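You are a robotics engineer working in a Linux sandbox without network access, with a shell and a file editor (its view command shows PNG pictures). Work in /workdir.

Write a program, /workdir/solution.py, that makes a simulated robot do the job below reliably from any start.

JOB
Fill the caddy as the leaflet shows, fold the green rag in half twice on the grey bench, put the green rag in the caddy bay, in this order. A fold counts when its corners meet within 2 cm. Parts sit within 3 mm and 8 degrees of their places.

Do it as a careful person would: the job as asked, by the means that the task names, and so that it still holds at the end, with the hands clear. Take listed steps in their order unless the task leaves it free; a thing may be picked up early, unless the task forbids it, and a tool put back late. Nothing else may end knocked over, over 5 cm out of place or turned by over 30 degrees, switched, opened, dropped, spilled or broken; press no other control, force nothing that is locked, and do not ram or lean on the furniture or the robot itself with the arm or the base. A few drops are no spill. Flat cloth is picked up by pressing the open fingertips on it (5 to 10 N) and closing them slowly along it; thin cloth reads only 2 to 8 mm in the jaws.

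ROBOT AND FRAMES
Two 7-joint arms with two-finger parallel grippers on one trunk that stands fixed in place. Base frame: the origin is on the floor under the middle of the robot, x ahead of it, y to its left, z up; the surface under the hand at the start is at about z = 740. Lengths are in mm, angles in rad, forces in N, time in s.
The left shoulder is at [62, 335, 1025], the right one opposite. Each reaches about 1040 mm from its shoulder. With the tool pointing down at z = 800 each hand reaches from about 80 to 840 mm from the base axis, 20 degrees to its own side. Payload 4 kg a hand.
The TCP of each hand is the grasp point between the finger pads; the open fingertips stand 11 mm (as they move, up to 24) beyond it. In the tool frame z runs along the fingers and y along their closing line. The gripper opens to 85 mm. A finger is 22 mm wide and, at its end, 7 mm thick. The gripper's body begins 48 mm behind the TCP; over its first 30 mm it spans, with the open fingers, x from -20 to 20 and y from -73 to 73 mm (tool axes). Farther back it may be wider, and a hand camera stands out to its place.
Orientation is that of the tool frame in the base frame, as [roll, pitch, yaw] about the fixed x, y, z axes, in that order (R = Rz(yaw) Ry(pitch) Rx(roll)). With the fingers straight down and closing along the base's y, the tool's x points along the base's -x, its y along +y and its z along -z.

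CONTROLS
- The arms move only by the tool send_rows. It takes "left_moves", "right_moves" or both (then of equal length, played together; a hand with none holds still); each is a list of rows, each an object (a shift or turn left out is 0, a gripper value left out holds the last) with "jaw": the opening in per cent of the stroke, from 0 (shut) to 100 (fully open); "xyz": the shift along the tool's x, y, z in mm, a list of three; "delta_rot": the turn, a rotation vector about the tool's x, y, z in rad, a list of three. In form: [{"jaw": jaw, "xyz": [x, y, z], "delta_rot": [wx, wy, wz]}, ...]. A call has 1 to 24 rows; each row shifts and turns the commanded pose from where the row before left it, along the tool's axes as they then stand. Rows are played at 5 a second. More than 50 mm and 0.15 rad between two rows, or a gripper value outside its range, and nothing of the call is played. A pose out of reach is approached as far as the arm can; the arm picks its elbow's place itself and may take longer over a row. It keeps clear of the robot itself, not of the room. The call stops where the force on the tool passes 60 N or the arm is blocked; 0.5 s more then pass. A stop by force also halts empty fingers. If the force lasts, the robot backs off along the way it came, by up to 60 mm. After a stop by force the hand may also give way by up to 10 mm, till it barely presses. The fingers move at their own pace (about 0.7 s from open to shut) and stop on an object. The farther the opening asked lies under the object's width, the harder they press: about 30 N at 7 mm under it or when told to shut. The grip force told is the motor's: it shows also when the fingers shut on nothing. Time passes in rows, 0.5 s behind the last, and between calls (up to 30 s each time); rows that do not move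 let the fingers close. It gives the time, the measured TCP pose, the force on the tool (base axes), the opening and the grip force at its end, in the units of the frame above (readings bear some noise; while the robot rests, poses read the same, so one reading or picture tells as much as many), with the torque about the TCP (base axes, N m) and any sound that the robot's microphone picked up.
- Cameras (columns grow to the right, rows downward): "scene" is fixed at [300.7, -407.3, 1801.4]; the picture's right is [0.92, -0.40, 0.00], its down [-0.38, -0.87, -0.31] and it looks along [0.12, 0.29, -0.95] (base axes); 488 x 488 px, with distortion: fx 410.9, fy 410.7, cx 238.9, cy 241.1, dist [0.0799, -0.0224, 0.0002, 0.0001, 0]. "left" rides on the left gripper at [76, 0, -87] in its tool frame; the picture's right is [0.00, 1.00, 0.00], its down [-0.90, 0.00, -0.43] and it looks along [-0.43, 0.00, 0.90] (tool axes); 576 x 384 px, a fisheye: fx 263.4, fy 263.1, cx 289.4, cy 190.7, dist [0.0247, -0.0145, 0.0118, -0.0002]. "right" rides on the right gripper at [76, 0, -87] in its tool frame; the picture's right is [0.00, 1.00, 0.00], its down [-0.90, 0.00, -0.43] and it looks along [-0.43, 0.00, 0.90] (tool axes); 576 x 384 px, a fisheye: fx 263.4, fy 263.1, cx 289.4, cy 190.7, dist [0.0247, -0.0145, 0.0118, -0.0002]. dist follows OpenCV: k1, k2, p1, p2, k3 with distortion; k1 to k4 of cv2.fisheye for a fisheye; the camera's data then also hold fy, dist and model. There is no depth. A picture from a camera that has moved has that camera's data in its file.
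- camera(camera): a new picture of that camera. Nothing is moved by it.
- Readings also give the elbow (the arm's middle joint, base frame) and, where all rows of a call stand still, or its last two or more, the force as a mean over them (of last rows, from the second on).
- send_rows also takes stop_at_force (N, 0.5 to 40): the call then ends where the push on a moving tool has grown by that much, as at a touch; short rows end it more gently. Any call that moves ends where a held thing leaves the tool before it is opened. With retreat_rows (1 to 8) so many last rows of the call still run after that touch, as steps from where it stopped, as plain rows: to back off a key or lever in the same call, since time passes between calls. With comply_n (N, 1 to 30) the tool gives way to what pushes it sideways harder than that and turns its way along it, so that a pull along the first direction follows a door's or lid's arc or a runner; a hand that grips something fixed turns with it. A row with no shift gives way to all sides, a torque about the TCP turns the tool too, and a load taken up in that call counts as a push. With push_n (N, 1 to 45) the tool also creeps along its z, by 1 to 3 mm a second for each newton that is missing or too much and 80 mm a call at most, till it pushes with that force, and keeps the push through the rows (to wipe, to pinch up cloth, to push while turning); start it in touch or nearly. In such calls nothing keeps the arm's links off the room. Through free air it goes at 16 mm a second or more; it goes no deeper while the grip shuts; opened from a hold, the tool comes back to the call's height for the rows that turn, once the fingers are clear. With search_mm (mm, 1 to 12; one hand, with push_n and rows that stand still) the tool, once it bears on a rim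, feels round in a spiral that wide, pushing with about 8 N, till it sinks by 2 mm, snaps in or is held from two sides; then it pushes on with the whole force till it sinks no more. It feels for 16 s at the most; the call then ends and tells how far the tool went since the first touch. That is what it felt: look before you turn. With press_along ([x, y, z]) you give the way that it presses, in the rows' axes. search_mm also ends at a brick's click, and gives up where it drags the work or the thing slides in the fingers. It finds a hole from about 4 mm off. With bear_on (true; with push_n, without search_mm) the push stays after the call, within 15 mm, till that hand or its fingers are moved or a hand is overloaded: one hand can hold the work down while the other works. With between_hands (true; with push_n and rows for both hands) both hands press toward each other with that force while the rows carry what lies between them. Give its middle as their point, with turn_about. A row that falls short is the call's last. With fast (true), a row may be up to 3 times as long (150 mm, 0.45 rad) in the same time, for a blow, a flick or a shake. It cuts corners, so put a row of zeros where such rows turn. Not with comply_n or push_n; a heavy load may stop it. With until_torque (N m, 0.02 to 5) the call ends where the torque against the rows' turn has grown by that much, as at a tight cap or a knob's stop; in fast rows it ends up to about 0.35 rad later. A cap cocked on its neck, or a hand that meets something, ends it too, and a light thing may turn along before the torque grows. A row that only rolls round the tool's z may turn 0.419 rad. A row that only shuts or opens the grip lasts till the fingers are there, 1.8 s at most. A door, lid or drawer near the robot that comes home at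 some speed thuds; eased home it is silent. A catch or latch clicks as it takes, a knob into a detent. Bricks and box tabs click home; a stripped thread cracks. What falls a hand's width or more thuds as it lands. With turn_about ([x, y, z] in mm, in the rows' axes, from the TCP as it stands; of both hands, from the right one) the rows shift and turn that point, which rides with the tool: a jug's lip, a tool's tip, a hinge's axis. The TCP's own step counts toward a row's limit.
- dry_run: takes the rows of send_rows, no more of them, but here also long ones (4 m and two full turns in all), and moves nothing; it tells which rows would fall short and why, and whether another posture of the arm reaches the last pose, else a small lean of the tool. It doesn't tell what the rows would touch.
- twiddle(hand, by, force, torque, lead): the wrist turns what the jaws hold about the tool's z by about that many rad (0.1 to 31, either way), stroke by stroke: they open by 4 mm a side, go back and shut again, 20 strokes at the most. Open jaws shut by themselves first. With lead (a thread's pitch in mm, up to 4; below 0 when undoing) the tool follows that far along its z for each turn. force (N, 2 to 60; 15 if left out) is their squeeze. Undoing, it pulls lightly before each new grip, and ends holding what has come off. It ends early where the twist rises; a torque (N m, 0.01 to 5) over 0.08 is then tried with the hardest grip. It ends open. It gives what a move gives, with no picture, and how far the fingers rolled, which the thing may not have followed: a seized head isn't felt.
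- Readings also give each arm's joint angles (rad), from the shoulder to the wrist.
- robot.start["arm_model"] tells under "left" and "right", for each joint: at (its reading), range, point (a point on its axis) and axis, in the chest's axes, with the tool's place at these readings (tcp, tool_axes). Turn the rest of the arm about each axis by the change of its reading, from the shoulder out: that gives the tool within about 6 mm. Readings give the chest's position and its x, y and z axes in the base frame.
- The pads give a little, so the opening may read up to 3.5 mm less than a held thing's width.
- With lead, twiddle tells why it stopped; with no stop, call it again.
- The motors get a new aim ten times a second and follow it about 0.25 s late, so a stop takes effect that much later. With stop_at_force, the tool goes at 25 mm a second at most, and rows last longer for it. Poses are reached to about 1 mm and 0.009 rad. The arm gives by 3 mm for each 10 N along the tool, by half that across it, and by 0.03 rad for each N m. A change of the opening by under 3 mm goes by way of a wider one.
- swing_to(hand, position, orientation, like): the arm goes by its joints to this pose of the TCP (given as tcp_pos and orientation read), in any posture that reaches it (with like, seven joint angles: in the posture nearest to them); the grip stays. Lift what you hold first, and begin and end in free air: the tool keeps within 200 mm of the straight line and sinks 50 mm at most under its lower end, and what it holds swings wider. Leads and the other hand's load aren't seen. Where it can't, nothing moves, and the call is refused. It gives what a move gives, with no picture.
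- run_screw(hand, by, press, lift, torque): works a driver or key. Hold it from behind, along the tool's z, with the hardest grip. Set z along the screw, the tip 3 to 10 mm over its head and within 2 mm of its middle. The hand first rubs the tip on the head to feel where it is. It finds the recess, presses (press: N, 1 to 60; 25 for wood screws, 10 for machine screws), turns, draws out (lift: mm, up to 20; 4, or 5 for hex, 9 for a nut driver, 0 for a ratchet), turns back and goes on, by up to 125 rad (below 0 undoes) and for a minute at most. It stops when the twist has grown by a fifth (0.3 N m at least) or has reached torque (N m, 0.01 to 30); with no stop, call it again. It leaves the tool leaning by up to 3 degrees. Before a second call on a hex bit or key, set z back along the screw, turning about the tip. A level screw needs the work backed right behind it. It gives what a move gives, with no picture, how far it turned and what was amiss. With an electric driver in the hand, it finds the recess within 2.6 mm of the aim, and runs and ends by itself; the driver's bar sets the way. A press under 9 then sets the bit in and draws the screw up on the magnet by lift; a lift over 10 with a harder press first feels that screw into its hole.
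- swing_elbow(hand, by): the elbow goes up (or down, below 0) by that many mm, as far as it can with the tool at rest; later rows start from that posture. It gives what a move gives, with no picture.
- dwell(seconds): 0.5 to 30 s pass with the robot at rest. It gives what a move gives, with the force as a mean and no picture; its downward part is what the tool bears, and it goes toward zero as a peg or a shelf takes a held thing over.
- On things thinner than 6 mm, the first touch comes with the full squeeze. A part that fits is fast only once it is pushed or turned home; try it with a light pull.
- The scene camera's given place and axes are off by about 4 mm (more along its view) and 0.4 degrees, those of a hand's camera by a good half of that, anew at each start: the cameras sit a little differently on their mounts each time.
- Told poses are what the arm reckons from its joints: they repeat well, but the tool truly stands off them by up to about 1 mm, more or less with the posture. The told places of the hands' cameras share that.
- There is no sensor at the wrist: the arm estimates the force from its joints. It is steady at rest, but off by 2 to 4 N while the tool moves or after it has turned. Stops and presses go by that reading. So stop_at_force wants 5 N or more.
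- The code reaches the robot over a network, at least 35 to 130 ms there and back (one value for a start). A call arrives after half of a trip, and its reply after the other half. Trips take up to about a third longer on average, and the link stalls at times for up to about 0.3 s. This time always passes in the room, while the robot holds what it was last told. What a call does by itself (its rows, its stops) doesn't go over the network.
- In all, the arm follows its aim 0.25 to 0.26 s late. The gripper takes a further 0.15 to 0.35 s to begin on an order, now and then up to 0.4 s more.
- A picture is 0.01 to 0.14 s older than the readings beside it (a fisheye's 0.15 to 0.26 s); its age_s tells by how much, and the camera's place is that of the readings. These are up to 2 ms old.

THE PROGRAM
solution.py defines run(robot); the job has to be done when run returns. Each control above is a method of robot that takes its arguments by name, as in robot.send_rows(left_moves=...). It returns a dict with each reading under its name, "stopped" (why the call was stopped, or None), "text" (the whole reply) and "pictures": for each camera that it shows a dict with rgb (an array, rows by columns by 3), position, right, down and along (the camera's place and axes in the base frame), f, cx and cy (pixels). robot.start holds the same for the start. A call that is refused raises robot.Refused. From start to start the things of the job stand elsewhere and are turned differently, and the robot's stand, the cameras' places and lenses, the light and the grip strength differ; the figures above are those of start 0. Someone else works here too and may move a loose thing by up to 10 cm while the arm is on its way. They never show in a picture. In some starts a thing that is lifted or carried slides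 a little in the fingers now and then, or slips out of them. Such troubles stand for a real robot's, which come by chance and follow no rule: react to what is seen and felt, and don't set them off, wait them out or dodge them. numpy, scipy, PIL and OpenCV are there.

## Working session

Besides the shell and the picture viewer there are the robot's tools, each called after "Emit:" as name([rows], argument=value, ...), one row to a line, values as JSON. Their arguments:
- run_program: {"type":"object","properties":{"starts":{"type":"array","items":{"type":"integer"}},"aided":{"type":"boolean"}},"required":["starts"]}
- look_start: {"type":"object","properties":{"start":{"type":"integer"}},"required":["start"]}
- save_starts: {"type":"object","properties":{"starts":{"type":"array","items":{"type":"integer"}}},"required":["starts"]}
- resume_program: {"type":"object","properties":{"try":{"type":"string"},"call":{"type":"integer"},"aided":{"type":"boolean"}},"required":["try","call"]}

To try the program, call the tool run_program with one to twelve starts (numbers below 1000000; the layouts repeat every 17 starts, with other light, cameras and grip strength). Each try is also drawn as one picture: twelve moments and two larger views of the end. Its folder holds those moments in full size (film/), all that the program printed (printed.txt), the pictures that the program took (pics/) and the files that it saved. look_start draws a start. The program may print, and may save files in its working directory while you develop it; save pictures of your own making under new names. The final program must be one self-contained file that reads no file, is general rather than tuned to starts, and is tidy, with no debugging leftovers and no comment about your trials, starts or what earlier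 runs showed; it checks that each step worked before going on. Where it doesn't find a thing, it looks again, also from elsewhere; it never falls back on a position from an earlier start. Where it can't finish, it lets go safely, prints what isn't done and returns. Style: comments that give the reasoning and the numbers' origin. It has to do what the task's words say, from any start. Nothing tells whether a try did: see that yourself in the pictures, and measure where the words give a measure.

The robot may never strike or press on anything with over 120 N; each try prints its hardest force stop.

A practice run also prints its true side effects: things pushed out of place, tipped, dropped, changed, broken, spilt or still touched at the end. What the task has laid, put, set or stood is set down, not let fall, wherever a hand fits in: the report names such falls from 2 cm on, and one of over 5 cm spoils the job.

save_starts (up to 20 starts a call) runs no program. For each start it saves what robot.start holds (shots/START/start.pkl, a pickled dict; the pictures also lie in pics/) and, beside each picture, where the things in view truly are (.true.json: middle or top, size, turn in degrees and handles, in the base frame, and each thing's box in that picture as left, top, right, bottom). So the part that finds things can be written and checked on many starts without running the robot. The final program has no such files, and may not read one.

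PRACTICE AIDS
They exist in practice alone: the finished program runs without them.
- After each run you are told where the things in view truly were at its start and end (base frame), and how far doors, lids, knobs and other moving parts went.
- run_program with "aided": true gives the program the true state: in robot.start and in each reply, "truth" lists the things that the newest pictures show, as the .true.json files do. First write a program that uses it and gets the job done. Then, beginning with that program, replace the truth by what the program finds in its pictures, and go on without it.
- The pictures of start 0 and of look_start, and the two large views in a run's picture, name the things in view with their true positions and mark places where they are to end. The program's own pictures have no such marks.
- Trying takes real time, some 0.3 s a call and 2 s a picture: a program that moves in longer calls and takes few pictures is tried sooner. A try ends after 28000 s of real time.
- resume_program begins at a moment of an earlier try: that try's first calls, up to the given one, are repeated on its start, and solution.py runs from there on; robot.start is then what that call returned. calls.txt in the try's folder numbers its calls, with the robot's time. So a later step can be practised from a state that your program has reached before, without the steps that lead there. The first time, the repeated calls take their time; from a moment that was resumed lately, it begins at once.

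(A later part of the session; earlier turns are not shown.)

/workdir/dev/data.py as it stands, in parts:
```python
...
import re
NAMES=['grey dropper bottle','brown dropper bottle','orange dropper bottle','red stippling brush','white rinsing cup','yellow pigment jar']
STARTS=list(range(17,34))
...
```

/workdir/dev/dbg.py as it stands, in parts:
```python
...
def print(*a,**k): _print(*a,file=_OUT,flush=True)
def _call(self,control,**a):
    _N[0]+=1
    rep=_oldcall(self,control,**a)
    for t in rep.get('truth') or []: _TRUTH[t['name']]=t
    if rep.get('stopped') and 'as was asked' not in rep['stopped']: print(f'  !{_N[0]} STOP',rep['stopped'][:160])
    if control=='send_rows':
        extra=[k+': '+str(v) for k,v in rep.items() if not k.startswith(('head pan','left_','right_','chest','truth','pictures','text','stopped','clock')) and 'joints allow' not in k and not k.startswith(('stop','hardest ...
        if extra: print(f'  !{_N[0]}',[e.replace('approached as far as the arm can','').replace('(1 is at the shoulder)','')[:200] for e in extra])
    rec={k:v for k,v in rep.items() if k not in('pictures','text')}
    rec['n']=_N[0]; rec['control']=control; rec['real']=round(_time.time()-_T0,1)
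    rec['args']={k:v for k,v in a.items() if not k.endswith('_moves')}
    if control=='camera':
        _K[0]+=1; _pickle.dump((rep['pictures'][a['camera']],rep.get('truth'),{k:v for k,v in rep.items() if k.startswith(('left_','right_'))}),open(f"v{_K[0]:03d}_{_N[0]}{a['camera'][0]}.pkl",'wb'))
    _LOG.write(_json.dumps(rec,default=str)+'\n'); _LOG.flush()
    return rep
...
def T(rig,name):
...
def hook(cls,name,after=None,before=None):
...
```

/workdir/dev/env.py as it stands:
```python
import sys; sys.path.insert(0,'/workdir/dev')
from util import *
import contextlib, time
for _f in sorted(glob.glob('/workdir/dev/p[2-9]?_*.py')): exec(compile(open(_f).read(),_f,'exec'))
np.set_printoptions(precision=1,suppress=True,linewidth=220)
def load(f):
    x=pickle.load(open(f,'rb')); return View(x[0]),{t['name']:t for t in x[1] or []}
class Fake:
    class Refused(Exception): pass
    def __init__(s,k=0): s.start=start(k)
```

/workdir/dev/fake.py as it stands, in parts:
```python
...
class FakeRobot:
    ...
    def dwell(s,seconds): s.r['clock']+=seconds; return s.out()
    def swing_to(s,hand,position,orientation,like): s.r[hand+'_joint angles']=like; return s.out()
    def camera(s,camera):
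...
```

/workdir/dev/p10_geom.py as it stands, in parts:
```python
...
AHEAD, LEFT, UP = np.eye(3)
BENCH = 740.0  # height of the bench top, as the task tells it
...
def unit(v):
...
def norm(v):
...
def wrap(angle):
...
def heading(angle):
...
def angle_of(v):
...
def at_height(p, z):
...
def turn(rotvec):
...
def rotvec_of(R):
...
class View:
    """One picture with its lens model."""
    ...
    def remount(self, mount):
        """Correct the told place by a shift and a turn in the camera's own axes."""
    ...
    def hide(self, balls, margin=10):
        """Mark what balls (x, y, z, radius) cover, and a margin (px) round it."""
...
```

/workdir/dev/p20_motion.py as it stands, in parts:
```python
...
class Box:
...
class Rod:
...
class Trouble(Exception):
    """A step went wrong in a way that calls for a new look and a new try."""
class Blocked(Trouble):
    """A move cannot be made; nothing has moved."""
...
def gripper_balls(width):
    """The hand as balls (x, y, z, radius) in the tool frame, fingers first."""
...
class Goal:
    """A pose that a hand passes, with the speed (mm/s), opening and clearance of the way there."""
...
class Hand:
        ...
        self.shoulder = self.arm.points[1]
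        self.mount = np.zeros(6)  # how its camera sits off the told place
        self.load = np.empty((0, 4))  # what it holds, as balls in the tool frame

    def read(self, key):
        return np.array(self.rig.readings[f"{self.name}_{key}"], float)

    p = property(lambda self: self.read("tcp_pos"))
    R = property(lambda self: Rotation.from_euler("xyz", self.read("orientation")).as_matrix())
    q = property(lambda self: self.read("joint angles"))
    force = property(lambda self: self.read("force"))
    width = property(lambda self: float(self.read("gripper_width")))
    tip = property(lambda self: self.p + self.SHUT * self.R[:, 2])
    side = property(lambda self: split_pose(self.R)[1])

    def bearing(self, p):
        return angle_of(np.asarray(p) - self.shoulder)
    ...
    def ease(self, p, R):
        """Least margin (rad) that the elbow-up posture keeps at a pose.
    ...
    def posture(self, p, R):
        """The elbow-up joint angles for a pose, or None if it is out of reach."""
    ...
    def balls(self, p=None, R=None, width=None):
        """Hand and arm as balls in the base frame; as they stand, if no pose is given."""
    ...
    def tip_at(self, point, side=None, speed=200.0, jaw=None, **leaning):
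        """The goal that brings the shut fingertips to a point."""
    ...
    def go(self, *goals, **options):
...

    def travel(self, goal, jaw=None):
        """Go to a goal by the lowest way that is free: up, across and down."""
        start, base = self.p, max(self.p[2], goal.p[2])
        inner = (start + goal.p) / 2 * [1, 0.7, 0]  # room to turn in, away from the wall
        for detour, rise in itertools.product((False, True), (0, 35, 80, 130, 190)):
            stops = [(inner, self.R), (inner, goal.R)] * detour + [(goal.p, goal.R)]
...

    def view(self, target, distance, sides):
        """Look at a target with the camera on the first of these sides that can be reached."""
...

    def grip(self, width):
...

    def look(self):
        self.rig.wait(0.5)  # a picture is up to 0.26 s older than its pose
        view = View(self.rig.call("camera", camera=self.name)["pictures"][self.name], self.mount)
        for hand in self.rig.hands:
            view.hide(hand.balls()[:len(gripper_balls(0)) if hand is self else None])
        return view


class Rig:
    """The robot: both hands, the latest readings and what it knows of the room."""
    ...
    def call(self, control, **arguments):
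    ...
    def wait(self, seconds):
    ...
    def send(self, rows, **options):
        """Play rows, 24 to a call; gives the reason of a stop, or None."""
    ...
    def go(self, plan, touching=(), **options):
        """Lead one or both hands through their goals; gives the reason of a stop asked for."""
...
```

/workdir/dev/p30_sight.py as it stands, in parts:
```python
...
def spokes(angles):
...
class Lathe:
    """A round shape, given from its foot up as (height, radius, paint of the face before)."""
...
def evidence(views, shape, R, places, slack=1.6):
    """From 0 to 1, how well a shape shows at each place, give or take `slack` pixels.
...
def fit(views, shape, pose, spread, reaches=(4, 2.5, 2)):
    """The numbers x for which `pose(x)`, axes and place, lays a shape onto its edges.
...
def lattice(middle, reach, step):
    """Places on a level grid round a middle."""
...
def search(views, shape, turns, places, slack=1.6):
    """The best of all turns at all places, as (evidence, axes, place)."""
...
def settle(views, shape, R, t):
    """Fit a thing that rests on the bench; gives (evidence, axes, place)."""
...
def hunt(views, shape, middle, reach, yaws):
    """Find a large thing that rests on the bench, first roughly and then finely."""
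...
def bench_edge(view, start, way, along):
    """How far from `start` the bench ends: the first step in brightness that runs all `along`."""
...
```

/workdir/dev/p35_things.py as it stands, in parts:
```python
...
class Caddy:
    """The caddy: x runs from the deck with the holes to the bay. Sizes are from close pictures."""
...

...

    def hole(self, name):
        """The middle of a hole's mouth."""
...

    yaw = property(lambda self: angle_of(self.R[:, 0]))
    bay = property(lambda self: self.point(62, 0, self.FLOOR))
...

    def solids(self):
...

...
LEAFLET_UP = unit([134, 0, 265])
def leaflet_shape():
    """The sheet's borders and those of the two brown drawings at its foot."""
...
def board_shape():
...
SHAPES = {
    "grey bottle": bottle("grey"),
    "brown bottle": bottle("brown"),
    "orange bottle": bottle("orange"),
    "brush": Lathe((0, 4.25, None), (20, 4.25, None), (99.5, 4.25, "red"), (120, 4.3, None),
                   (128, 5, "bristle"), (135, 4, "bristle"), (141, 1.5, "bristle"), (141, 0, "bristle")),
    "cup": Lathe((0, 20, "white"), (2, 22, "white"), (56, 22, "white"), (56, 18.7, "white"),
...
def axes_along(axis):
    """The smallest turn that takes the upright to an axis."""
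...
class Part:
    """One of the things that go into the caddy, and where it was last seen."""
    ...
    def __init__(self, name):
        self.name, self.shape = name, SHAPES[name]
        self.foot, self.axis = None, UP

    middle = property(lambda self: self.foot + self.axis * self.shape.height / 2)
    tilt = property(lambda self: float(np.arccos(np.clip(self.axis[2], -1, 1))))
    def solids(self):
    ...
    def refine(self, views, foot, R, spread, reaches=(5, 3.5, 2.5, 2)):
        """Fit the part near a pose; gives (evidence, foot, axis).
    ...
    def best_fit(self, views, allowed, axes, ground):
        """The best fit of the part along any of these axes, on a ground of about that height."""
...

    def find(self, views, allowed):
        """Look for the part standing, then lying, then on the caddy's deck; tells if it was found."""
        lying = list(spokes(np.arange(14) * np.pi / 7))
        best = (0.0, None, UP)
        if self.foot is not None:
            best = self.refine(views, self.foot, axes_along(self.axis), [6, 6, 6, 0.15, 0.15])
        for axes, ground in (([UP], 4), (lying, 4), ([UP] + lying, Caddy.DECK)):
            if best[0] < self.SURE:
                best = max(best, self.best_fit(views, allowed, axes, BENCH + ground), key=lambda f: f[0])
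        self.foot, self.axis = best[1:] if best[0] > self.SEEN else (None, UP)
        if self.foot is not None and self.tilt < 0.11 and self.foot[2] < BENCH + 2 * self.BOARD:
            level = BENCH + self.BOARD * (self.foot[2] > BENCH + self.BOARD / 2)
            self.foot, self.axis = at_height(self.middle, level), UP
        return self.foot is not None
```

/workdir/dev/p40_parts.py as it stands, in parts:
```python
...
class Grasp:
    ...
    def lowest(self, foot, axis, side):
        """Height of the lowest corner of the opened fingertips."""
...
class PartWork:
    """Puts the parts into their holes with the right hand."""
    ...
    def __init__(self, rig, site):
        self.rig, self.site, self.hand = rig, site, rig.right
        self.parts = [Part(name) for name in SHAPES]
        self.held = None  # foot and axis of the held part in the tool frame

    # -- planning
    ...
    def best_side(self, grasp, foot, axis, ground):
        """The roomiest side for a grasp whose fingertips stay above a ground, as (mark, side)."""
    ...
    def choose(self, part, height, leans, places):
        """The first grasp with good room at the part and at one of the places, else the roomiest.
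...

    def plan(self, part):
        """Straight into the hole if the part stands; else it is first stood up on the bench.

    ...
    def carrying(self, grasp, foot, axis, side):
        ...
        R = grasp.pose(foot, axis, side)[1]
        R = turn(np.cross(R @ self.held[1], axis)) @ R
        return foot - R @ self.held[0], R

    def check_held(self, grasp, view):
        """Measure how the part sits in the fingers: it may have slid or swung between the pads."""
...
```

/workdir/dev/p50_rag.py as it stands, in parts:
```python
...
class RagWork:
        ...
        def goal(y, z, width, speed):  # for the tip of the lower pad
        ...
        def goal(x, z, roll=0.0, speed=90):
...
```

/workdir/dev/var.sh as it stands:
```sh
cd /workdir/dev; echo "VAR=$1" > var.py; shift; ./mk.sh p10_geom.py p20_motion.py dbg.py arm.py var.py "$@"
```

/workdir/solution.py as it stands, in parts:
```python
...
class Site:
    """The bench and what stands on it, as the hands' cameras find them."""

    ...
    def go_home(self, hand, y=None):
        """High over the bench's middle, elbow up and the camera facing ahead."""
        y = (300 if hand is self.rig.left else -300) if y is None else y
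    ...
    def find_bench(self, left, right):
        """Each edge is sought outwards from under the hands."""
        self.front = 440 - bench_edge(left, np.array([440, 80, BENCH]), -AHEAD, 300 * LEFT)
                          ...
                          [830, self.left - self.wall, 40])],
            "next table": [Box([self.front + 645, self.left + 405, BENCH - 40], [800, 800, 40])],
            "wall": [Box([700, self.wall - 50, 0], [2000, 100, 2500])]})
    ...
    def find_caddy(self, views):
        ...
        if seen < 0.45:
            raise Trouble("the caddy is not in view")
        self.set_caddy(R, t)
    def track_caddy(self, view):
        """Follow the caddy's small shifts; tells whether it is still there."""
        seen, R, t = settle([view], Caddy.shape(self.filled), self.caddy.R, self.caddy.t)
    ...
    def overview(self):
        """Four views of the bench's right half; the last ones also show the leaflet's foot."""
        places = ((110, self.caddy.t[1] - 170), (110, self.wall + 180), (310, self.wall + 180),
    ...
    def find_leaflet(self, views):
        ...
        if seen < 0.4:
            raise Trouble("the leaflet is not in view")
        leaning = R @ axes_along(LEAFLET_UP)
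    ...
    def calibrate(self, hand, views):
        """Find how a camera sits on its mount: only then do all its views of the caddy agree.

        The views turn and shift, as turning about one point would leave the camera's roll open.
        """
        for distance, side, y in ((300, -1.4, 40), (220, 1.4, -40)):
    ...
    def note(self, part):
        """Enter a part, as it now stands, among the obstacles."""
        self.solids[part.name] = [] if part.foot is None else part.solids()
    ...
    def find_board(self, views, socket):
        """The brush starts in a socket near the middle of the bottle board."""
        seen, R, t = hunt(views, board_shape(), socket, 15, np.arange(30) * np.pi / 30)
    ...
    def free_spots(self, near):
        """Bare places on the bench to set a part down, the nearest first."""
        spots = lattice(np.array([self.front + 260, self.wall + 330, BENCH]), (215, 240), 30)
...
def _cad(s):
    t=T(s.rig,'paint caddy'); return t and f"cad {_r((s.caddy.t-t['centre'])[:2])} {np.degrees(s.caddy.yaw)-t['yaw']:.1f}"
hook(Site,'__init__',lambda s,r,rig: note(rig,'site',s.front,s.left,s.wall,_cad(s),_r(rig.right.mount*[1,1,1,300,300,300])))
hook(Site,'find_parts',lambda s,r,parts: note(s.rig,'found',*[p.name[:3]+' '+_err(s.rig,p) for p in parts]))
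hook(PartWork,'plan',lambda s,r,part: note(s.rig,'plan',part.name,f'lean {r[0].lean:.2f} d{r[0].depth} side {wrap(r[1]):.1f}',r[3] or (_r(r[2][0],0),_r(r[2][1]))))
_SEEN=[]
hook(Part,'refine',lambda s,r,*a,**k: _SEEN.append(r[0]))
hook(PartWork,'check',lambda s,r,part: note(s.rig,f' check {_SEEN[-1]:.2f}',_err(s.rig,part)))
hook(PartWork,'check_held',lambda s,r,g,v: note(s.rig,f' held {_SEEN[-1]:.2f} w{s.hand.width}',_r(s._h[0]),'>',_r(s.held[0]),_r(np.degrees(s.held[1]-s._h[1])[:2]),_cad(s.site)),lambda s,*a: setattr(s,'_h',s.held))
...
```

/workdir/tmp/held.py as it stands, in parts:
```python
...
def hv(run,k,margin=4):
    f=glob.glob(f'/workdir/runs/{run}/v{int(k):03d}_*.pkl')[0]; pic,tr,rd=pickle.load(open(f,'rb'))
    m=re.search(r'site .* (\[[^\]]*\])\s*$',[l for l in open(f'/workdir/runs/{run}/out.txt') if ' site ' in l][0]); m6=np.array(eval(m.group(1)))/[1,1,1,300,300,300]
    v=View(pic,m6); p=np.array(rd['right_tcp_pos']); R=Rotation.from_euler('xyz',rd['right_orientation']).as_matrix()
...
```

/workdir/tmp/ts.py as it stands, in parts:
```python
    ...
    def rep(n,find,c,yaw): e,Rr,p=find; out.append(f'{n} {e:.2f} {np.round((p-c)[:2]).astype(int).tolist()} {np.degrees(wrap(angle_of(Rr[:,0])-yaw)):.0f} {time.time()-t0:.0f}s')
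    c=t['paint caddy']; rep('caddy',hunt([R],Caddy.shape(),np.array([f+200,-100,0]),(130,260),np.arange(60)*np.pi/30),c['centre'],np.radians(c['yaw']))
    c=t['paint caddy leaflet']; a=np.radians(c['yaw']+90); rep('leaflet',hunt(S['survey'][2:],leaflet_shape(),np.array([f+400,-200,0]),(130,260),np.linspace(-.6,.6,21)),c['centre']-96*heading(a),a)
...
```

View /workdir/tmp/a.png

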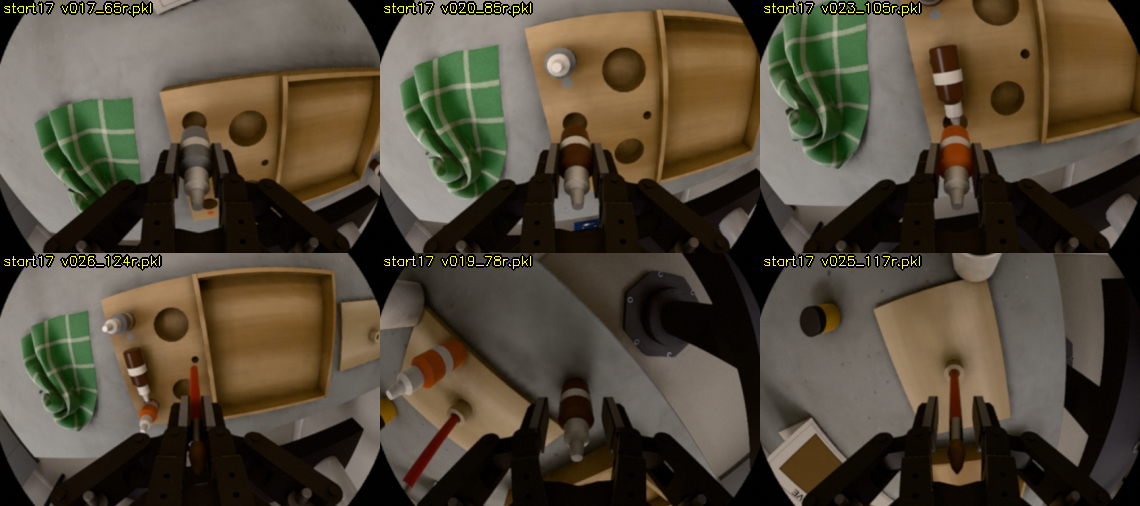

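```bash
cd /workdir/tmp; sed -i "s/{k:v for k,v in rep.items() if k.startswith(('left_','right_'))})/{**{k:v for k,v in self.readings.items() if k.startswith(('left_','right_'))},'mount':getattr(self,a['camera']).mount if a['camera']!='scene' else None})/" ../dev/dbg.py
python3 - <<'E'
s=open('held.py').read()
s=s.replace("    m=re.search","    n=int(re.search(r'_(\\d+)[lr]\\.pkl',f).group(1)); rd=[json.loads(l) for l in open(f'/workdir/runs/{run}/log.jsonl')][n-2]\n    m=re.search")
open('held.py','w').write(s)
E
OMP_NUM_THREADS=1 python3 held.py
```

```text
grey bottle prior 0.23 [(0.41, 0.0, 3.0, -3.0), (0.41, 0.06, 7.5, -10.5), (0.4, 0.03, 6.0, -7.5), (0.4, 0.0, 1.5, 0.0), (0.4, -0.03, -1.5, 4.5), (0.39, 0.06, 6.0, -7.5)]
brown bottle prior 0.39 [(0.44, 0.06, 3.0, -4.5), (0.43, 0.12, 7.5, -12.0), (0.42, 0.09, 3.0, -4.5), (0.42, 0.0, 1.5, -1.5), (0.42, 0.0, -1.5, 3.0), (0.42, -0.03, -3.0, 6.0)]
orange bottle prior 0.38 [(0.46, 0.0, -3.0, 6.0), (0.46, 0.0, -1.5, 3.0), (0.45, -0.03, -3.0, 6.0), (0.44, -0.03, -1.5, 3.0), (0.44, 0.06, 3.0, -4.5), (0.44, 0.03, 3.0, -4.5)]
brush prior 0.25 [(0.59, -0.03, -4.5, -12.0), (0.59, -0.06, -7.5, -7.5), (0.58, -0.06, -6.0, -9.0), (0.58, -0.03, -1.5, -15.0), (0.58, -0.03, -3.0, -13.5), (0.57, -0.06, -9.0, -4.5)]
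```

View /workdir/tmp/a.png

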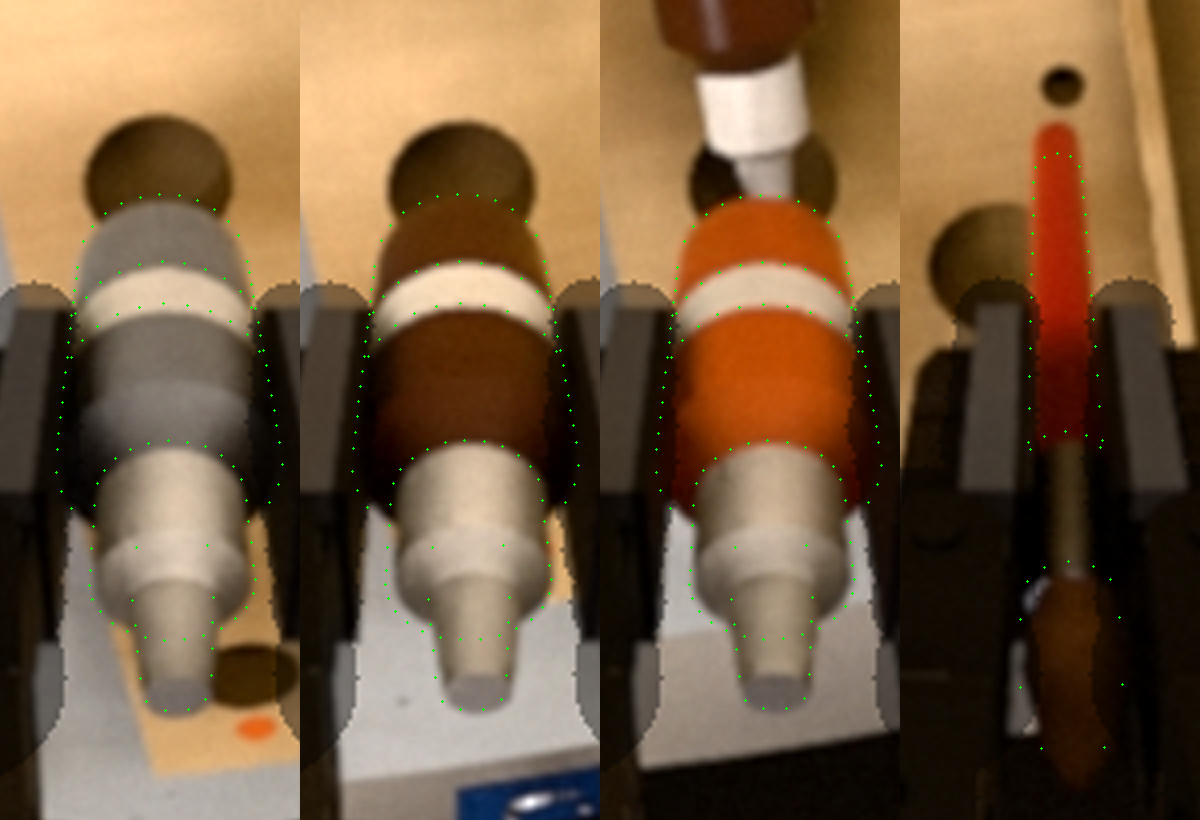

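```bash
cd /workdir/dev; python3 - <<'E'
import re
def sub(f,a,b):
    s=open(f).read(); assert s.count(a)==1,(f,a,s.count(a)); open(f,'w').write(s.replace(a,b))
def between(f,a,b,new):
    s=open(f).read(); i=s.index(a); j=s.index(b,i) if b else len(s); open(f,'w').write(s[:i]+new+s[j:])
open('ed.py','w').write('''def sub(f,a,b):
    s=open(f).read(); assert s.count(a)==1,(f,a,s.count(a)); open(f,'w').write(s.replace(a,b))
def between(f,a,b,new):
    s=open(f).read(); i=s.index(a); j=s.index(b,i) if b else len(s); open(f,'w').write(s[:i]+new+s[j:])
''')
between('p20_motion.py','    def travel(self','    def view(self','''    def highest(self, p, R, limit):
        """The highest place over p, up to a limit, at which the arm still takes these axes."""
        places = (at_height(p, z) for z in np.arange(limit, p[2], -15))
        return next((place for place in places if self.ease(place, R) > 0), p)

    def travel(self, goal, jaw=None):
        """Go to a goal by the lowest way that is free: up, across and down."""
        low, high = sorted((self.p[2], goal.p[2]))
        inner = at_height((self.p + goal.p) / 2 * [1, 0.7, 0], low)  # room to turn in, off the wall
        for clearance, detour, rise in itertools.product((12, 3), (0, 1), (0, 35, 80, 130, 190)):
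            stops = [(inner, self.R), (inner, goal.R)] * detour + [(goal.p, goal.R)]
            route = [Goal(self.highest(self.p, self.R, high + rise), speed=150)]
            route += [Goal(self.highest(p, R, high + rise), R, jaw, clearance=clearance) for p, R in stops]
            with contextlib.suppress(Blocked):
                return self.go(*route, Goal(goal.p, goal.R, speed=120))
        raise Blocked(f"the {self.name} hand finds no way to {np.round(goal.p)}")

''')
sub('p20_motion.py','''    def look(self):
        self.rig.wait(0.5)  # a picture is up to 0.26 s older than its pose
        view = View(self.rig.call("camera", camera=self.name)["pictures"][self.name], self.mount)
        for hand in self.rig.hands:
            view.hide(hand.balls()[:len(gripper_balls(0)) if hand is self else None])
        return view
''','''    def look(self):
        self.rig.wait(0.5)  # a picture is up to 0.26 s older than its pose
        view = View(self.rig.call("camera", camera=self.name)["pictures"][self.name], self.mount)
        view.hide(self.balls()[:len(gripper_balls(0))], 5)
        view.hide(next(hand for hand in self.rig.hands if hand is not self).balls())
        return view
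''')
sub('p35_things.py','''    "brush": Lathe((0, 4.25, None), (20, 4.25, None), (99.5, 4.25, "red"), (120, 4.3, None),
                   (128, 5, "bristle"), (135, 4, "bristle"), (141, 1.5, "bristle"), (141, 0, "bristle")),''',
'''    "brush": Lathe((0, 3, "red"), (2, 4, "red"), (99.5, 4.1, "red"), (99.5, 2.8, "red"), (120, 2.8, None),
                   (128, 4.2, "bristle"), (135, 3.3, "bristle"), (141, 1, "bristle"), (141, 0, "bristle")),''')
sub('p35_things.py','''    yaw = property(lambda self: angle_of(self.R[:, 0]))''','''    def seat(self, name):
        """Where a part's foot stands in its hole."""
        return self.point(*self.HOLES[name][:2], self.FLOOR)

    yaw = property(lambda self: angle_of(self.R[:, 0]))''')
sub('p35_things.py','''        self.foot, self.axis = None, UP

    middle''','''        self.seen, self.foot, self.axis = 0.0, None, UP

    middle''')
between('p35_things.py','    def find(self, views',None,'''    def find(self, views, allowed):
        """Look for the part standing, lying, and at last at any slant on the caddy's deck."""
        lying = list(spokes(np.arange(14) * np.pi / 7))
        slanted = [unit(way + UP) for way in lying[::2]]
        best = (0.0, None, UP)
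        if self.foot is not None:
            best = self.refine(views, self.foot, axes_along(self.axis), [6, 6, 6, 0.15, 0.15])
        for axes, ground in (([UP], 4), (lying, 4), ([UP] + slanted + lying, Caddy.DECK)):
            # A lying jar or cup can pass for a slanted one, so only an upright find ends it early.
            if best[0] < self.SURE or (axes is lying and best[2][2] < 0.994):
                best = max(best, self.best_fit(views, allowed, axes, BENCH + ground), key=lambda f: f[0])
        self.seen, self.foot, self.axis = best
        if self.foot is not None and self.tilt < 0.11 and self.foot[2] < BENCH + 2 * self.BOARD:
            level = BENCH + self.BOARD * (self.foot[2] > BENCH + self.BOARD / 2)
            self.foot, self.axis = at_height(self.middle, level), UP
''')
E
cat > p38_site.py <<'E'


# ---------------------------------------------------------------- the site

class Site:
    """The bench and what stands on it, as the hands' cameras find them."""

    def __init__(self, rig):
        self.rig, self.solids = rig, rig.room.solids
        self.parts = [Part(name) for name in SHAPES]
        self.filled = []  # names of the parts that sit in their holes

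    def survey(self):
        rig = self.rig
        for hand in rig.hands:
            self.go_home(hand)
        left, right = rig.left.look(), rig.right.look()
        self.find_bench(left, right)
        self.find_caddy(right)
        views = self.overview()
        self.find_leaflet(views)
        self.calibrate(rig.right, [right] + views)
        self.go_home(rig.right, -450)
        self.calibrate(rig.left, [left])
        self.go_home(rig.left)
        self.find_bench(left, right)

    def go_home(self, hand, y=None):
        """High over the bench's middle, elbow up and the camera facing ahead."""
        y = (300 if hand is self.rig.left else -300) if y is None else y
        hand.travel(hand.tip_at(np.array([450.0, y, 1060.0]), 0.0), jaw=Hand.STROKE)
        q = hand.posture(hand.p, hand.R)
        if q is not None and np.abs(q - hand.q).max() > 0.8:
            self.rig.call("swing_to", hand=hand.name, position=hand.p.tolist(),
                          orientation=hand.read("orientation").tolist(), like=q.tolist())

    def looks(self, hand, places, distance, sides):
        """Views of places (behind the bench's front, y), as far as the hand can take them."""
        for x, y in places:
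            with contextlib.suppress(Blocked):
                yield hand.view(np.array([self.front + x, y, BENCH]), distance, sides)

    def find_bench(self, left, right):
        """Each edge is sought outwards from under the hands."""
        self.front = 440 - bench_edge(left, np.array([440, 80, BENCH]), -AHEAD, 300 * LEFT)
        self.left = 300 + bench_edge(left, np.array([self.front + 15, 300, BENCH]), LEFT, 200 * AHEAD)
        self.wall = -480 - bench_edge(right, np.array([self.front + 15, -480, BENCH]), -LEFT, 280 * AHEAD)
        # The bench is 830 mm deep; a table as high adjoins it from 245 mm behind its front.
        self.solids.update({
            "bench": [Box([self.front + 415, (self.left + self.wall) / 2, BENCH - 40],
                          [830, self.left - self.wall, 40])],
            "next table": [Box([self.front + 645, self.left + 405, BENCH - 40], [800, 800, 40])],
            "wall": [Box([700, self.wall - 50, 0], [2000, 100, 2500])]})

    def set_caddy(self, R, t):
        self.caddy = Caddy(R, t)
        self.solids.update(self.caddy.solids())
        for part in self.parts:
            if part.name in self.filled:
                part.foot, part.axis = self.caddy.seat(part.name), UP
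                self.note(part)

    def find_caddy(self, *views):
        """Find the caddy anywhere on the bench: in the views given, else in new ones."""
        fresh = self.looks(self.rig.right, ((200, -120), (130, -20), (300, -260)), 430, (0.0, 0.7, -0.7))
        for view in itertools.chain(views, fresh):
            seen, R, t = hunt([view], Caddy.shape(self.filled), np.array([self.front + 240, -100, 0]),
                              (210, 330), np.arange(60) * np.pi / 30)
            if seen > 0.45:
                return self.set_caddy(R, t)
        raise Trouble("the caddy is not in view")

    def track_caddy(self, view):
        """Follow the caddy's small shifts; tells whether it is still there."""
        seen, R, t = settle([view], Caddy.shape(self.filled), self.caddy.R, self.caddy.t)
        if seen > 0.4:
            self.set_caddy(R, t)
        return seen > 0.4

    def overview(self, sides=(0.0, 0.7, -0.7)):
        """Four views of the bench's right half; the last ones also show the leaflet's foot."""
        y = self.caddy.t[1]
        places = ((110, y - 170), (110, self.wall + 180), (310, self.wall + 180), (340, y - 130))
        return list(self.looks(self.rig.right, places, 410, sides))

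    def find_leaflet(self, views):
        fresh = self.looks(self.rig.right, ((380, -150), (380, -300)), 480, (0.0, 0.7, -0.7))
        for group in itertools.chain([views], ([view] for view in fresh)):
            seen, R, t = hunt(group, leaflet_shape(), np.array([self.front + 400, -200, 0]), (160, 300),
                              np.linspace(-0.7, 0.7, 23))
            if seen > 0.4:
                leaning = R @ axes_along(LEAFLET_UP)
                self.solids["leaflet"] = [Box(t + 20 * leaning[:, 0], [40, 420, 297], leaning),
                                          Box(t + 120 * R[:, 0], [150, 420, 100], R)]
                return
        raise Trouble("the leaflet is not in view")

    def calibrate(self, hand, views):
        """Find how a camera sits on its mount: only then do all its views of the caddy agree.

        The views turn and shift, as turning about one point would leave the camera's roll open.
        """
        for distance, side, y in ((300, -1.4, 40), (220, 1.4, -40)):
            target = self.caddy.point(-100, y, Caddy.DECK)
            views = views + [hand.view(target, distance, hand.bearing(target) + side * np.array([1, 0.6, 0]))]
        R, t = self.caddy.R, self.caddy.t

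        def pose(x):
            for view in views:
                view.remount(x[3:])
            return turn(UP * x[2]) @ R, t + [x[0], x[1], 0]

        # The task tells the mounts' errors: some 2 mm, more along the view, and 0.25 degrees.
        shape = Caddy.shape(self.filled)
        x = fit(views, shape, pose, np.array([10, 10, 0.1, 3, 3, 5, 0.004, 0.004, 0.004]), (7, 5, 3, 2))
        if min(evidence([view], shape, *pose(x))[0] for view in views[-2:]) < 0.4:
            raise Trouble("the caddy has moved between two pictures")
        hand.mount = x[3:]
        self.set_caddy(*pose(x))

    def note(self, part):
        """Enter a part, as it now stands, among the obstacles."""
        self.solids[part.name] = [] if part.foot is None else part.solids()

    def spot_parts(self, parts, views):
        """Find parts in some views; the grey bottle comes last, as its cap is like the others'."""
        def allowed(points):
            taken = [solid.distance(points) < 4 for name in SHAPES for solid in self.solids.get(name, [])]
            return ((self.solids["bench"][0].distance(points * [1, 1, 0] + BENCH * UP) < 25)
                    & (points[..., 0] < self.front + 560) & ~np.any(taken, axis=0))

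        for part in parts:
            self.solids.pop(part.name, None)
        for part in sorted(parts, key=lambda part: part.name == "grey bottle"):
            part.find(views, allowed)
            if part.seen > Part.SEEN:
                self.note(part)

    def find_parts(self):
        """Find all loose parts. Doubtful ones get a closer look, missing ones a look from elsewhere."""
        hand, parts = self.rig.right, [part for part in self.parts if part.name not in self.filled]
        for attempt, sides in enumerate(((0.0, 0.7, -0.7), (1.4, 0.7, 0.0), (-1.4, -0.7, 0.0))):
            views = self.overview(sides)
            if attempt:
                places = ((300, self.caddy.t[1] + 80), (110, self.caddy.t[1] + 80))
                views += self.looks(hand, places, 410, sides)
            elif not self.track_caddy(views[0]):
                self.find_caddy(*views[:1])
            self.spot_parts(parts, views)
            if "board" not in self.solids:
                self.find_board(views)
            for part in parts:
                if part.foot is not None and part.seen < Part.SURE:
                    place = [part.middle[:2] - [self.front, 0]]
                    close = [view for side in (-1, 1) for view in self.looks(
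                        hand, place, 300, hand.bearing(part.foot) + side * np.array([1.2, 0.6, 0]))]
                    self.spot_parts([part], close or views)
            parts = [part for part in parts if part.seen <= Part.SEEN]
            for part in parts:
                part.foot = None
            if not parts:
                return

    def find_board(self, views):
        """The brush starts in a socket near the middle of the bottle board."""
        brush = next(part for part in self.parts if part.name == "brush")
        if brush.seen > Part.SEEN:
            seen, R, t = hunt(views, board_shape(), brush.foot, 15, np.arange(30) * np.pi / 30)
            self.solids["board"] = [Box(t, [190, 130, Part.BOARD], R)] * (seen > 0.4)
            self.solids["socket"] = [Rod(brush.foot, UP, 18, 10)]

    def free_spots(self, near):
        """Bare places on the bench to set a part down, the nearest first."""
        spots = lattice(np.array([self.front + 280, self.wall + 330, BENCH]), (215, 240), 30)
        others = [solid for name, solids in self.solids.items() if name != "bench" for solid in solids]
        spots = spots[np.min([solid.distance(spots + 5 * UP) for solid in others], axis=0) > 48]
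        return spots[np.argsort(np.linalg.norm(spots - near, axis=1))]
E
python3 - <<'E'
exec(open('/workdir/dev/ed.py').read())
f='/workdir/dev/p40_parts.py'
sub(f,'''        self.parts = [Part(name) for name in SHAPES]
        self.held = None  # foot and axis of the held part in the tool frame
''','''        self.grasp = None
        self.held = None  # foot and axis of the held part in the tool frame
''')
between(f,'    def plan(self, part)',None,'''    def slot(self, part):
        caddy = self.site.caddy
        return caddy.seat(part.name), UP, caddy.hole(part.name)[2] + 3

    def stands(self, part):
        """Places to stand a part up on the bench; the brush does not stand by itself."""
        spots = self.site.free_spots(part.foot)
        spots = spots[np.linalg.norm(spots - part.foot, axis=1) > 60 * (part.tilt < 0.06)]
        return [(spot, UP, BENCH + 3) for spot in spots[:40:4]] * (part.name != "brush")

    def beds(self, part):
        """Places to lay a part down, so that the arm can stand it up from there."""
        spots = self.site.free_spots(np.array([520, -400, BENCH]))[:40:4]
        ways = [(spot, heading(self.hand.bearing(spot) + side)) for spot in spots for side in (1.2, -1.2)]
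        return [(spot + part.shape.radius * UP - part.shape.height / 2 * way, way, BENCH + 1)
                for spot, way in ways]

    def plan(self, part):
        """Straight into the hole if the part stands; else it is first stood up on the bench.

        Gives the grasp, its side, and the place on the bench if there is one.
        """
        height = self.HEIGHTS[part.name.split()[-1]]
        leans = sorted(np.arange(-1.65, 1.7, 0.15), key=abs)
        if part.tilt < 0.06 or part.name == "brush":
            choice = self.choose(part, height, leans, [self.slot(part)])
            if choice:
                return (*choice[:2], None)
        height = min(height, 0.6 * part.shape.height)
        choice = self.choose(part, height, leans[:15], self.stands(part))
        if not choice and part.tilt > 1:
            choice = self.choose(part, height, leans[::-1][:12], self.beds(part))
        if not choice:
            raise Trouble(f"the hand finds no room to move the {part.name}")
        return choice

    # -- moves

    def creep(self, p, R, step, force=6.0):
        """Go straight to a pose in short rows; tells whether a touch ended that."""
        return bool(self.hand.go(Goal(p, R, speed=5 * step), touching=list(self.site.solids),
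                                 stop_at_force=force))

    def put_at(self, p, R):
        """A short move, with what it misses made up for: poses are reached to only 1 mm."""
        for _ in range(2):
            if norm(p - self.hand.p) > 0.3:
                self.hand.go(Goal(p, R, speed=70), touching=list(self.site.solids))

    def lift(self, by):
        self.hand.go(Goal(self.hand.p + by * UP, speed=60), touching=list(self.site.solids))

    def check(self, part, reaches):
        """Measure a part again from close by."""
        slack = [4, 4, 0.01, 1e-4, 1e-4] if part.tilt < 0.06 else [2, 2, 2, 0.04, 0.04]
        seen, foot, axis = part.refine([self.hand.look()], part.foot, axes_along(part.axis), slack, reaches)
        if seen < 0.25:
            raise Trouble(f"the {part.name} is not where it was")
        part.foot, part.axis = foot, axis

    def pick(self, grasp, side):
        hand, part, self.grasp = self.hand, grasp.part, grasp
        p, R = grasp.pose(part.foot, part.axis, side)
        top = max(part.foot[2], part.foot[2] + part.shape.height * part.axis[2]) + part.shape.radius
        above = top + 5 - grasp.lowest(part.foot, part.axis, side)
        hand.travel(Goal(p + above * UP, R), jaw=grasp.width + self.PLAY)
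        self.check(part, (7, 4, 2.5))
        p, R = grasp.pose(part.foot, part.axis, side)
        self.put_at(p + above * UP, R)
        if self.creep(p, R, 5) and norm(hand.p - p) > 4:
            raise Trouble(f"the fingers met something beside the {part.name}")
        self.check(part, (5, 3, 2))
        self.put_at(*grasp.pose(part.foot, part.axis, side))
        hand.grip(0)
        if not self.gripping():
            raise Trouble(f"the fingers missed the {part.name}")
        # The jaws have centred the part and set it square to themselves.
        flat = np.array([1, 0, 1])
        point = (part.foot + grasp.height * part.axis - hand.p) @ hand.R * flat
        axis = unit(part.axis @ hand.R * flat)
        self.hold(point - grasp.height * axis, axis)
        self.site.solids.pop(part.name)
        self.lift(28)

    def gripping(self):
        """The pads give, so the opening may read up to 3.5 mm under the part's width."""
        return -4 < self.hand.width - self.grasp.width < 2.5

    def hold(self, foot, axis):
        self.held, shape = (foot, axis), self.grasp.part.shape
        heights = np.linspace(shape.radius, shape.height - shape.radius, 6)
        self.hand.load = np.column_stack([foot + heights[:, None] * axis, np.full(6, 1.2 * shape.radius)])

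    foot = property(lambda self: self.hand.p + self.hand.R @ self.held[0])

    def carrying(self, foot, axis, side):
        """The hand's pose that brings the part, as it really is held, to a place."""
        R = self.grasp.pose(foot, axis, side)[1]
        R = turn(rotvec_of(axes_along(axis) @ axes_along(axes_along(axis).T @ R @ self.held[1]).T
                           @ axes_along(axis).T)) @ R
        return foot - R @ self.held[0], R

    def check_held(self, view, ground=None):
        """Measure how the part sits in the fingers: it may have slid down or swung between the pads.

        One view leaves its distance open. So it is taken to have slid straight
        down, or else, where it rests on a ground, to have that ground's height.
        """
        hand, part = self.hand, self.grasp.part
        if not self.gripping():
            raise Trouble(f"the {part.name} has slipped")
        pads, axis = hand.R[:, 1], hand.R @ self.held[1]
        axes = np.column_stack([np.cross(pads, axis), pads, axis])
        down = unit(pads[2] * pads - UP)
        foot, slides, slack = self.foot, np.arange(-2, 25)[:, None] * down, [0.5, 0.5, 1, 0.002, 0.01]
        if ground is not None:
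            foot, slides = at_height(foot, ground), np.arange(-8, 8.5, 0.5)[:, None] * np.cross(down, pads)
            slack = [2, 2, 0.1, 0.002, 0.01]
        pivot = foot + self.grasp.height * axis
        finds = [search([view], part.shape, [swing @ axes], pivot + swing @ (foot - pivot) + slides)
                 for swing in (turn(pads * angle) for angle in np.arange(-0.4, 0.41, 0.02))]
        _, R, t = max(finds, key=lambda find: find[0])
        same, moved = (part.refine([view], *pose, slack, (3, 2)) for pose in ((foot, axes), (t, R)))
        _, foot, axis = moved if moved[0] > 1.2 * same[0] else same
        self.hold((foot - hand.p) @ hand.R, axis @ hand.R)

    def release(self):
        hand, part = self.hand, self.grasp.part
        if self.held:
            part.foot, part.axis = self.foot, hand.R @ self.held[1]
        hand.grip(self.grasp.width + self.PLAY - 4)
        self.grasp, self.held, hand.load = None, None, np.empty((0, 4))
        top = part.foot[2] + part.shape.height * max(part.axis[2], 0) + part.shape.radius
        self.lift(max(top + 15 - hand.tip[2], 5))
        self.site.note(part)

    def set_down(self, foot, axis, ground):
        side = self.best_side(self.grasp, foot, axis, ground)[1]
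        self.hand.travel(Goal(*self.carrying(foot + 35 * UP, axis, side)))
        self.check_held(self.hand.look())
        self.put_at(*self.carrying(foot + 9 * UP, axis, side))
        self.creep(*self.carrying(foot - 8 * UP, axis, side), 1.2, 5.0)
        self.release()

    def insert(self):
        """The holes are only 1 mm wider than the parts: aim by sight, then by sight from the rim, then by feel."""
        hand, site, part = self.hand, self.site, self.grasp.part
        side = self.best_side(self.grasp, *self.slot(part))[1]
        deck, depth = BENCH + Caddy.DECK, Caddy.DECK - Caddy.FLOOR

        def over(height):
            return self.carrying(site.caddy.hole(part.name) + height * UP, UP, side)

        hand.travel(Goal(*over(30)))
        for attempt in range(3):
            view = hand.look()
            if not site.track_caddy(view):
                raise Trouble("the caddy is not where it was")
            self.check_held(view, deck if attempt else None)
            if attempt:
                self.lift(4)
            self.put_at(*over(4))
            self.creep(*over(-depth - 8), 1.5, 5.0)
            if attempt and self.foot[2] > deck - depth / 2:
                self.rig.send({hand: [{}] * 3}, push_n=8, search_mm=3, press_along=(-UP @ hand.R).tolist())
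            if self.foot[2] < deck - depth / 2:
                return self.release()
        raise Trouble(f"the {part.name} does not go into its hole")

    def deliver(self):
        """Insert the held part; after a failure, find the caddy anew and try once more."""
        try:
            self.insert()
        except Trouble:
            if not self.gripping():
                raise
            self.lift(30)
            self.site.find_caddy()
            self.insert()

    def let_go(self):
        """Free the hand after a failure: what it still holds is set down on the bench."""
        if self.held and self.gripping():
            part = self.grasp.part
            self.lift(25)
            for place in self.stands(part) + self.beds(part):
                if self.held and self.best_side(self.grasp, *place)[0] > 3:
                    with contextlib.suppress(Blocked):
                        self.set_down(*place)
            if self.held:
                self.creep(self.hand.p + (BENCH - self.foot[2]) * UP, None, 3)
        if self.grasp:
            self.release()

    def seated(self, part, view):
        seat = self.site.caddy.seat(part.name)
        seen, foot, axis = part.refine([view], seat, np.eye(3), [1, 1, 1, 0.02, 0.02], (3, 2))
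        return seen > 0.25 and norm(foot - seat) < 3 and axis[2] > np.cos(0.12)

    def move(self, part):
        """Take a part one step on; tells whether it then sits in its hole."""
        if part.foot is None:
            raise Trouble(f"the {part.name} is not in view")
        if part.tilt < 0.12 and norm(part.foot - self.site.caddy.seat(part.name)) < 4:
            return True
        grasp, side, place = self.plan(part)
        self.pick(grasp, side)
        if place:
            self.set_down(*place)
            return False
        self.deliver()
        return self.seated(part, self.hand.look())

    def fill(self):
        """All parts in the leaflet's order. Whenever things have changed, they are looked at anew."""
        site = self.site
        site.find_parts()
        for part in site.parts:
            for _ in range(6):
                try:
                    if part.name in site.filled or self.move(part):
                        break
                except Trouble as trouble:
                    print(f"trying again: {trouble}")
                    self.let_go()
                site.find_parts()
            else:
                raise Trouble(f"the {part.name} is not in its hole")
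            site.filled.append(part.name)
''')
sub(f,'''        R = turn(rotvec_of(axes_along(axis) @ axes_along(axes_along(axis).T @ R @ self.held[1]).T
                           @ axes_along(axis).T)) @ R
''','''        R = turn(np.cross(R @ self.held[1], axis)) @ R
''')
E
cat > dbg_parts.py <<'E'
TN=dict(zip(SHAPES,['grey dropper bottle','brown dropper bottle','orange dropper bottle','red stippling brush','white rinsing cup','yellow pigment jar']))
def _r(v,k=1): return str(np.round(v,k).tolist() if k else np.round(v).astype(int).tolist()).replace(', ',',')
def _err(rig,part):
    t=T(rig,TN[part.name]); return f"{_r(part.middle-t['centre'],0)} {np.degrees(part.tilt):.0f}/{t['tilt']}" if t and part.foot is not None else 'none'
def _cad(s):
    t=T(s.rig,'paint caddy'); return t and f"cad {_r((s.caddy.t-t['centre'])[:2])} {np.degrees(s.caddy.yaw)-t['yaw']:.1f}"
hook(Site,'survey',lambda s,r: note(s.rig,'site',s.front,s.left,s.wall,_cad(s),_r(s.rig.right.mount*[1,1,1,300,300,300])))
hook(Site,'spot_parts',lambda s,r,parts,v: note(s.rig,'found',*[p.name[:3]+f' {p.seen:.2f} '+_err(s.rig,p) for p in parts]))
hook(PartWork,'plan',lambda s,r,part: note(s.rig,'plan',part.name,f'lean {r[0].lean:.2f} d{r[0].depth} side {wrap(r[1]):.1f}',r[2] and (_r(r[2][0],0),_r(r[2][1]))))
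_SEEN=[]
hook(Part,'refine',lambda s,r,*a,**k: _SEEN.append(r[0]))
hook(PartWork,'check',lambda s,r,part,x: note(s.rig,f' check {_SEEN[-1]:.2f}',_err(s.rig,part)))
def _held(s):
    p=s.grasp.part; t=T(s.rig,TN[p.name]); a=s.hand.R@s.held[1]
    return t and f"err {_r(s.foot+a*p.shape.height/2-t['centre'],0)} {np.degrees(np.arccos(min(a[2],1))):.0f}/{t['tilt']}"
hook(PartWork,'check_held',lambda s,r,*a: note(s.rig,f' held {_SEEN[-2]:.2f} {_SEEN[-1]:.2f} w{s.hand.width}',_r(s._h[0]),'>',_r(s.held[0]),_r(np.degrees(s.held[1]-s._h[1])[:2]),_held(s),_cad(s.site)),lambda s,*a: setattr(s,'_h',s.held))
def _foot(s): return _r(s.foot-s.site.caddy.hole(s.grasp.part.name))
hook(PartWork,'creep',lambda s,r,*a,**k: s.held and note(s.rig,' creep',r,_foot(s),_r(s.hand.force,0)))
hook(PartWork,'seated',lambda s,r,p,v: note(s.rig,' seated',r,f'{_SEEN[-1]:.2f}',_err(s.rig,p)))
E
cat > t_parts.py <<'E'
def run(robot):
    rig=Rig(robot)
    try:
        site=Site(rig); site.survey(); w=PartWork(rig,site); w.fill(); site.go_home(rig.right); rig.right.look(); note(rig,'DONE')
    except Trouble as e: note(rig,'TROUBLE',e)
    except Exception: print(_tb.format_exc()[-900:])
E
./var.sh "[0]" p30_sight.py p35_things.py p38_site.py p40_parts.py dbg_parts.py t_parts.py
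```

```text
(no output)
```

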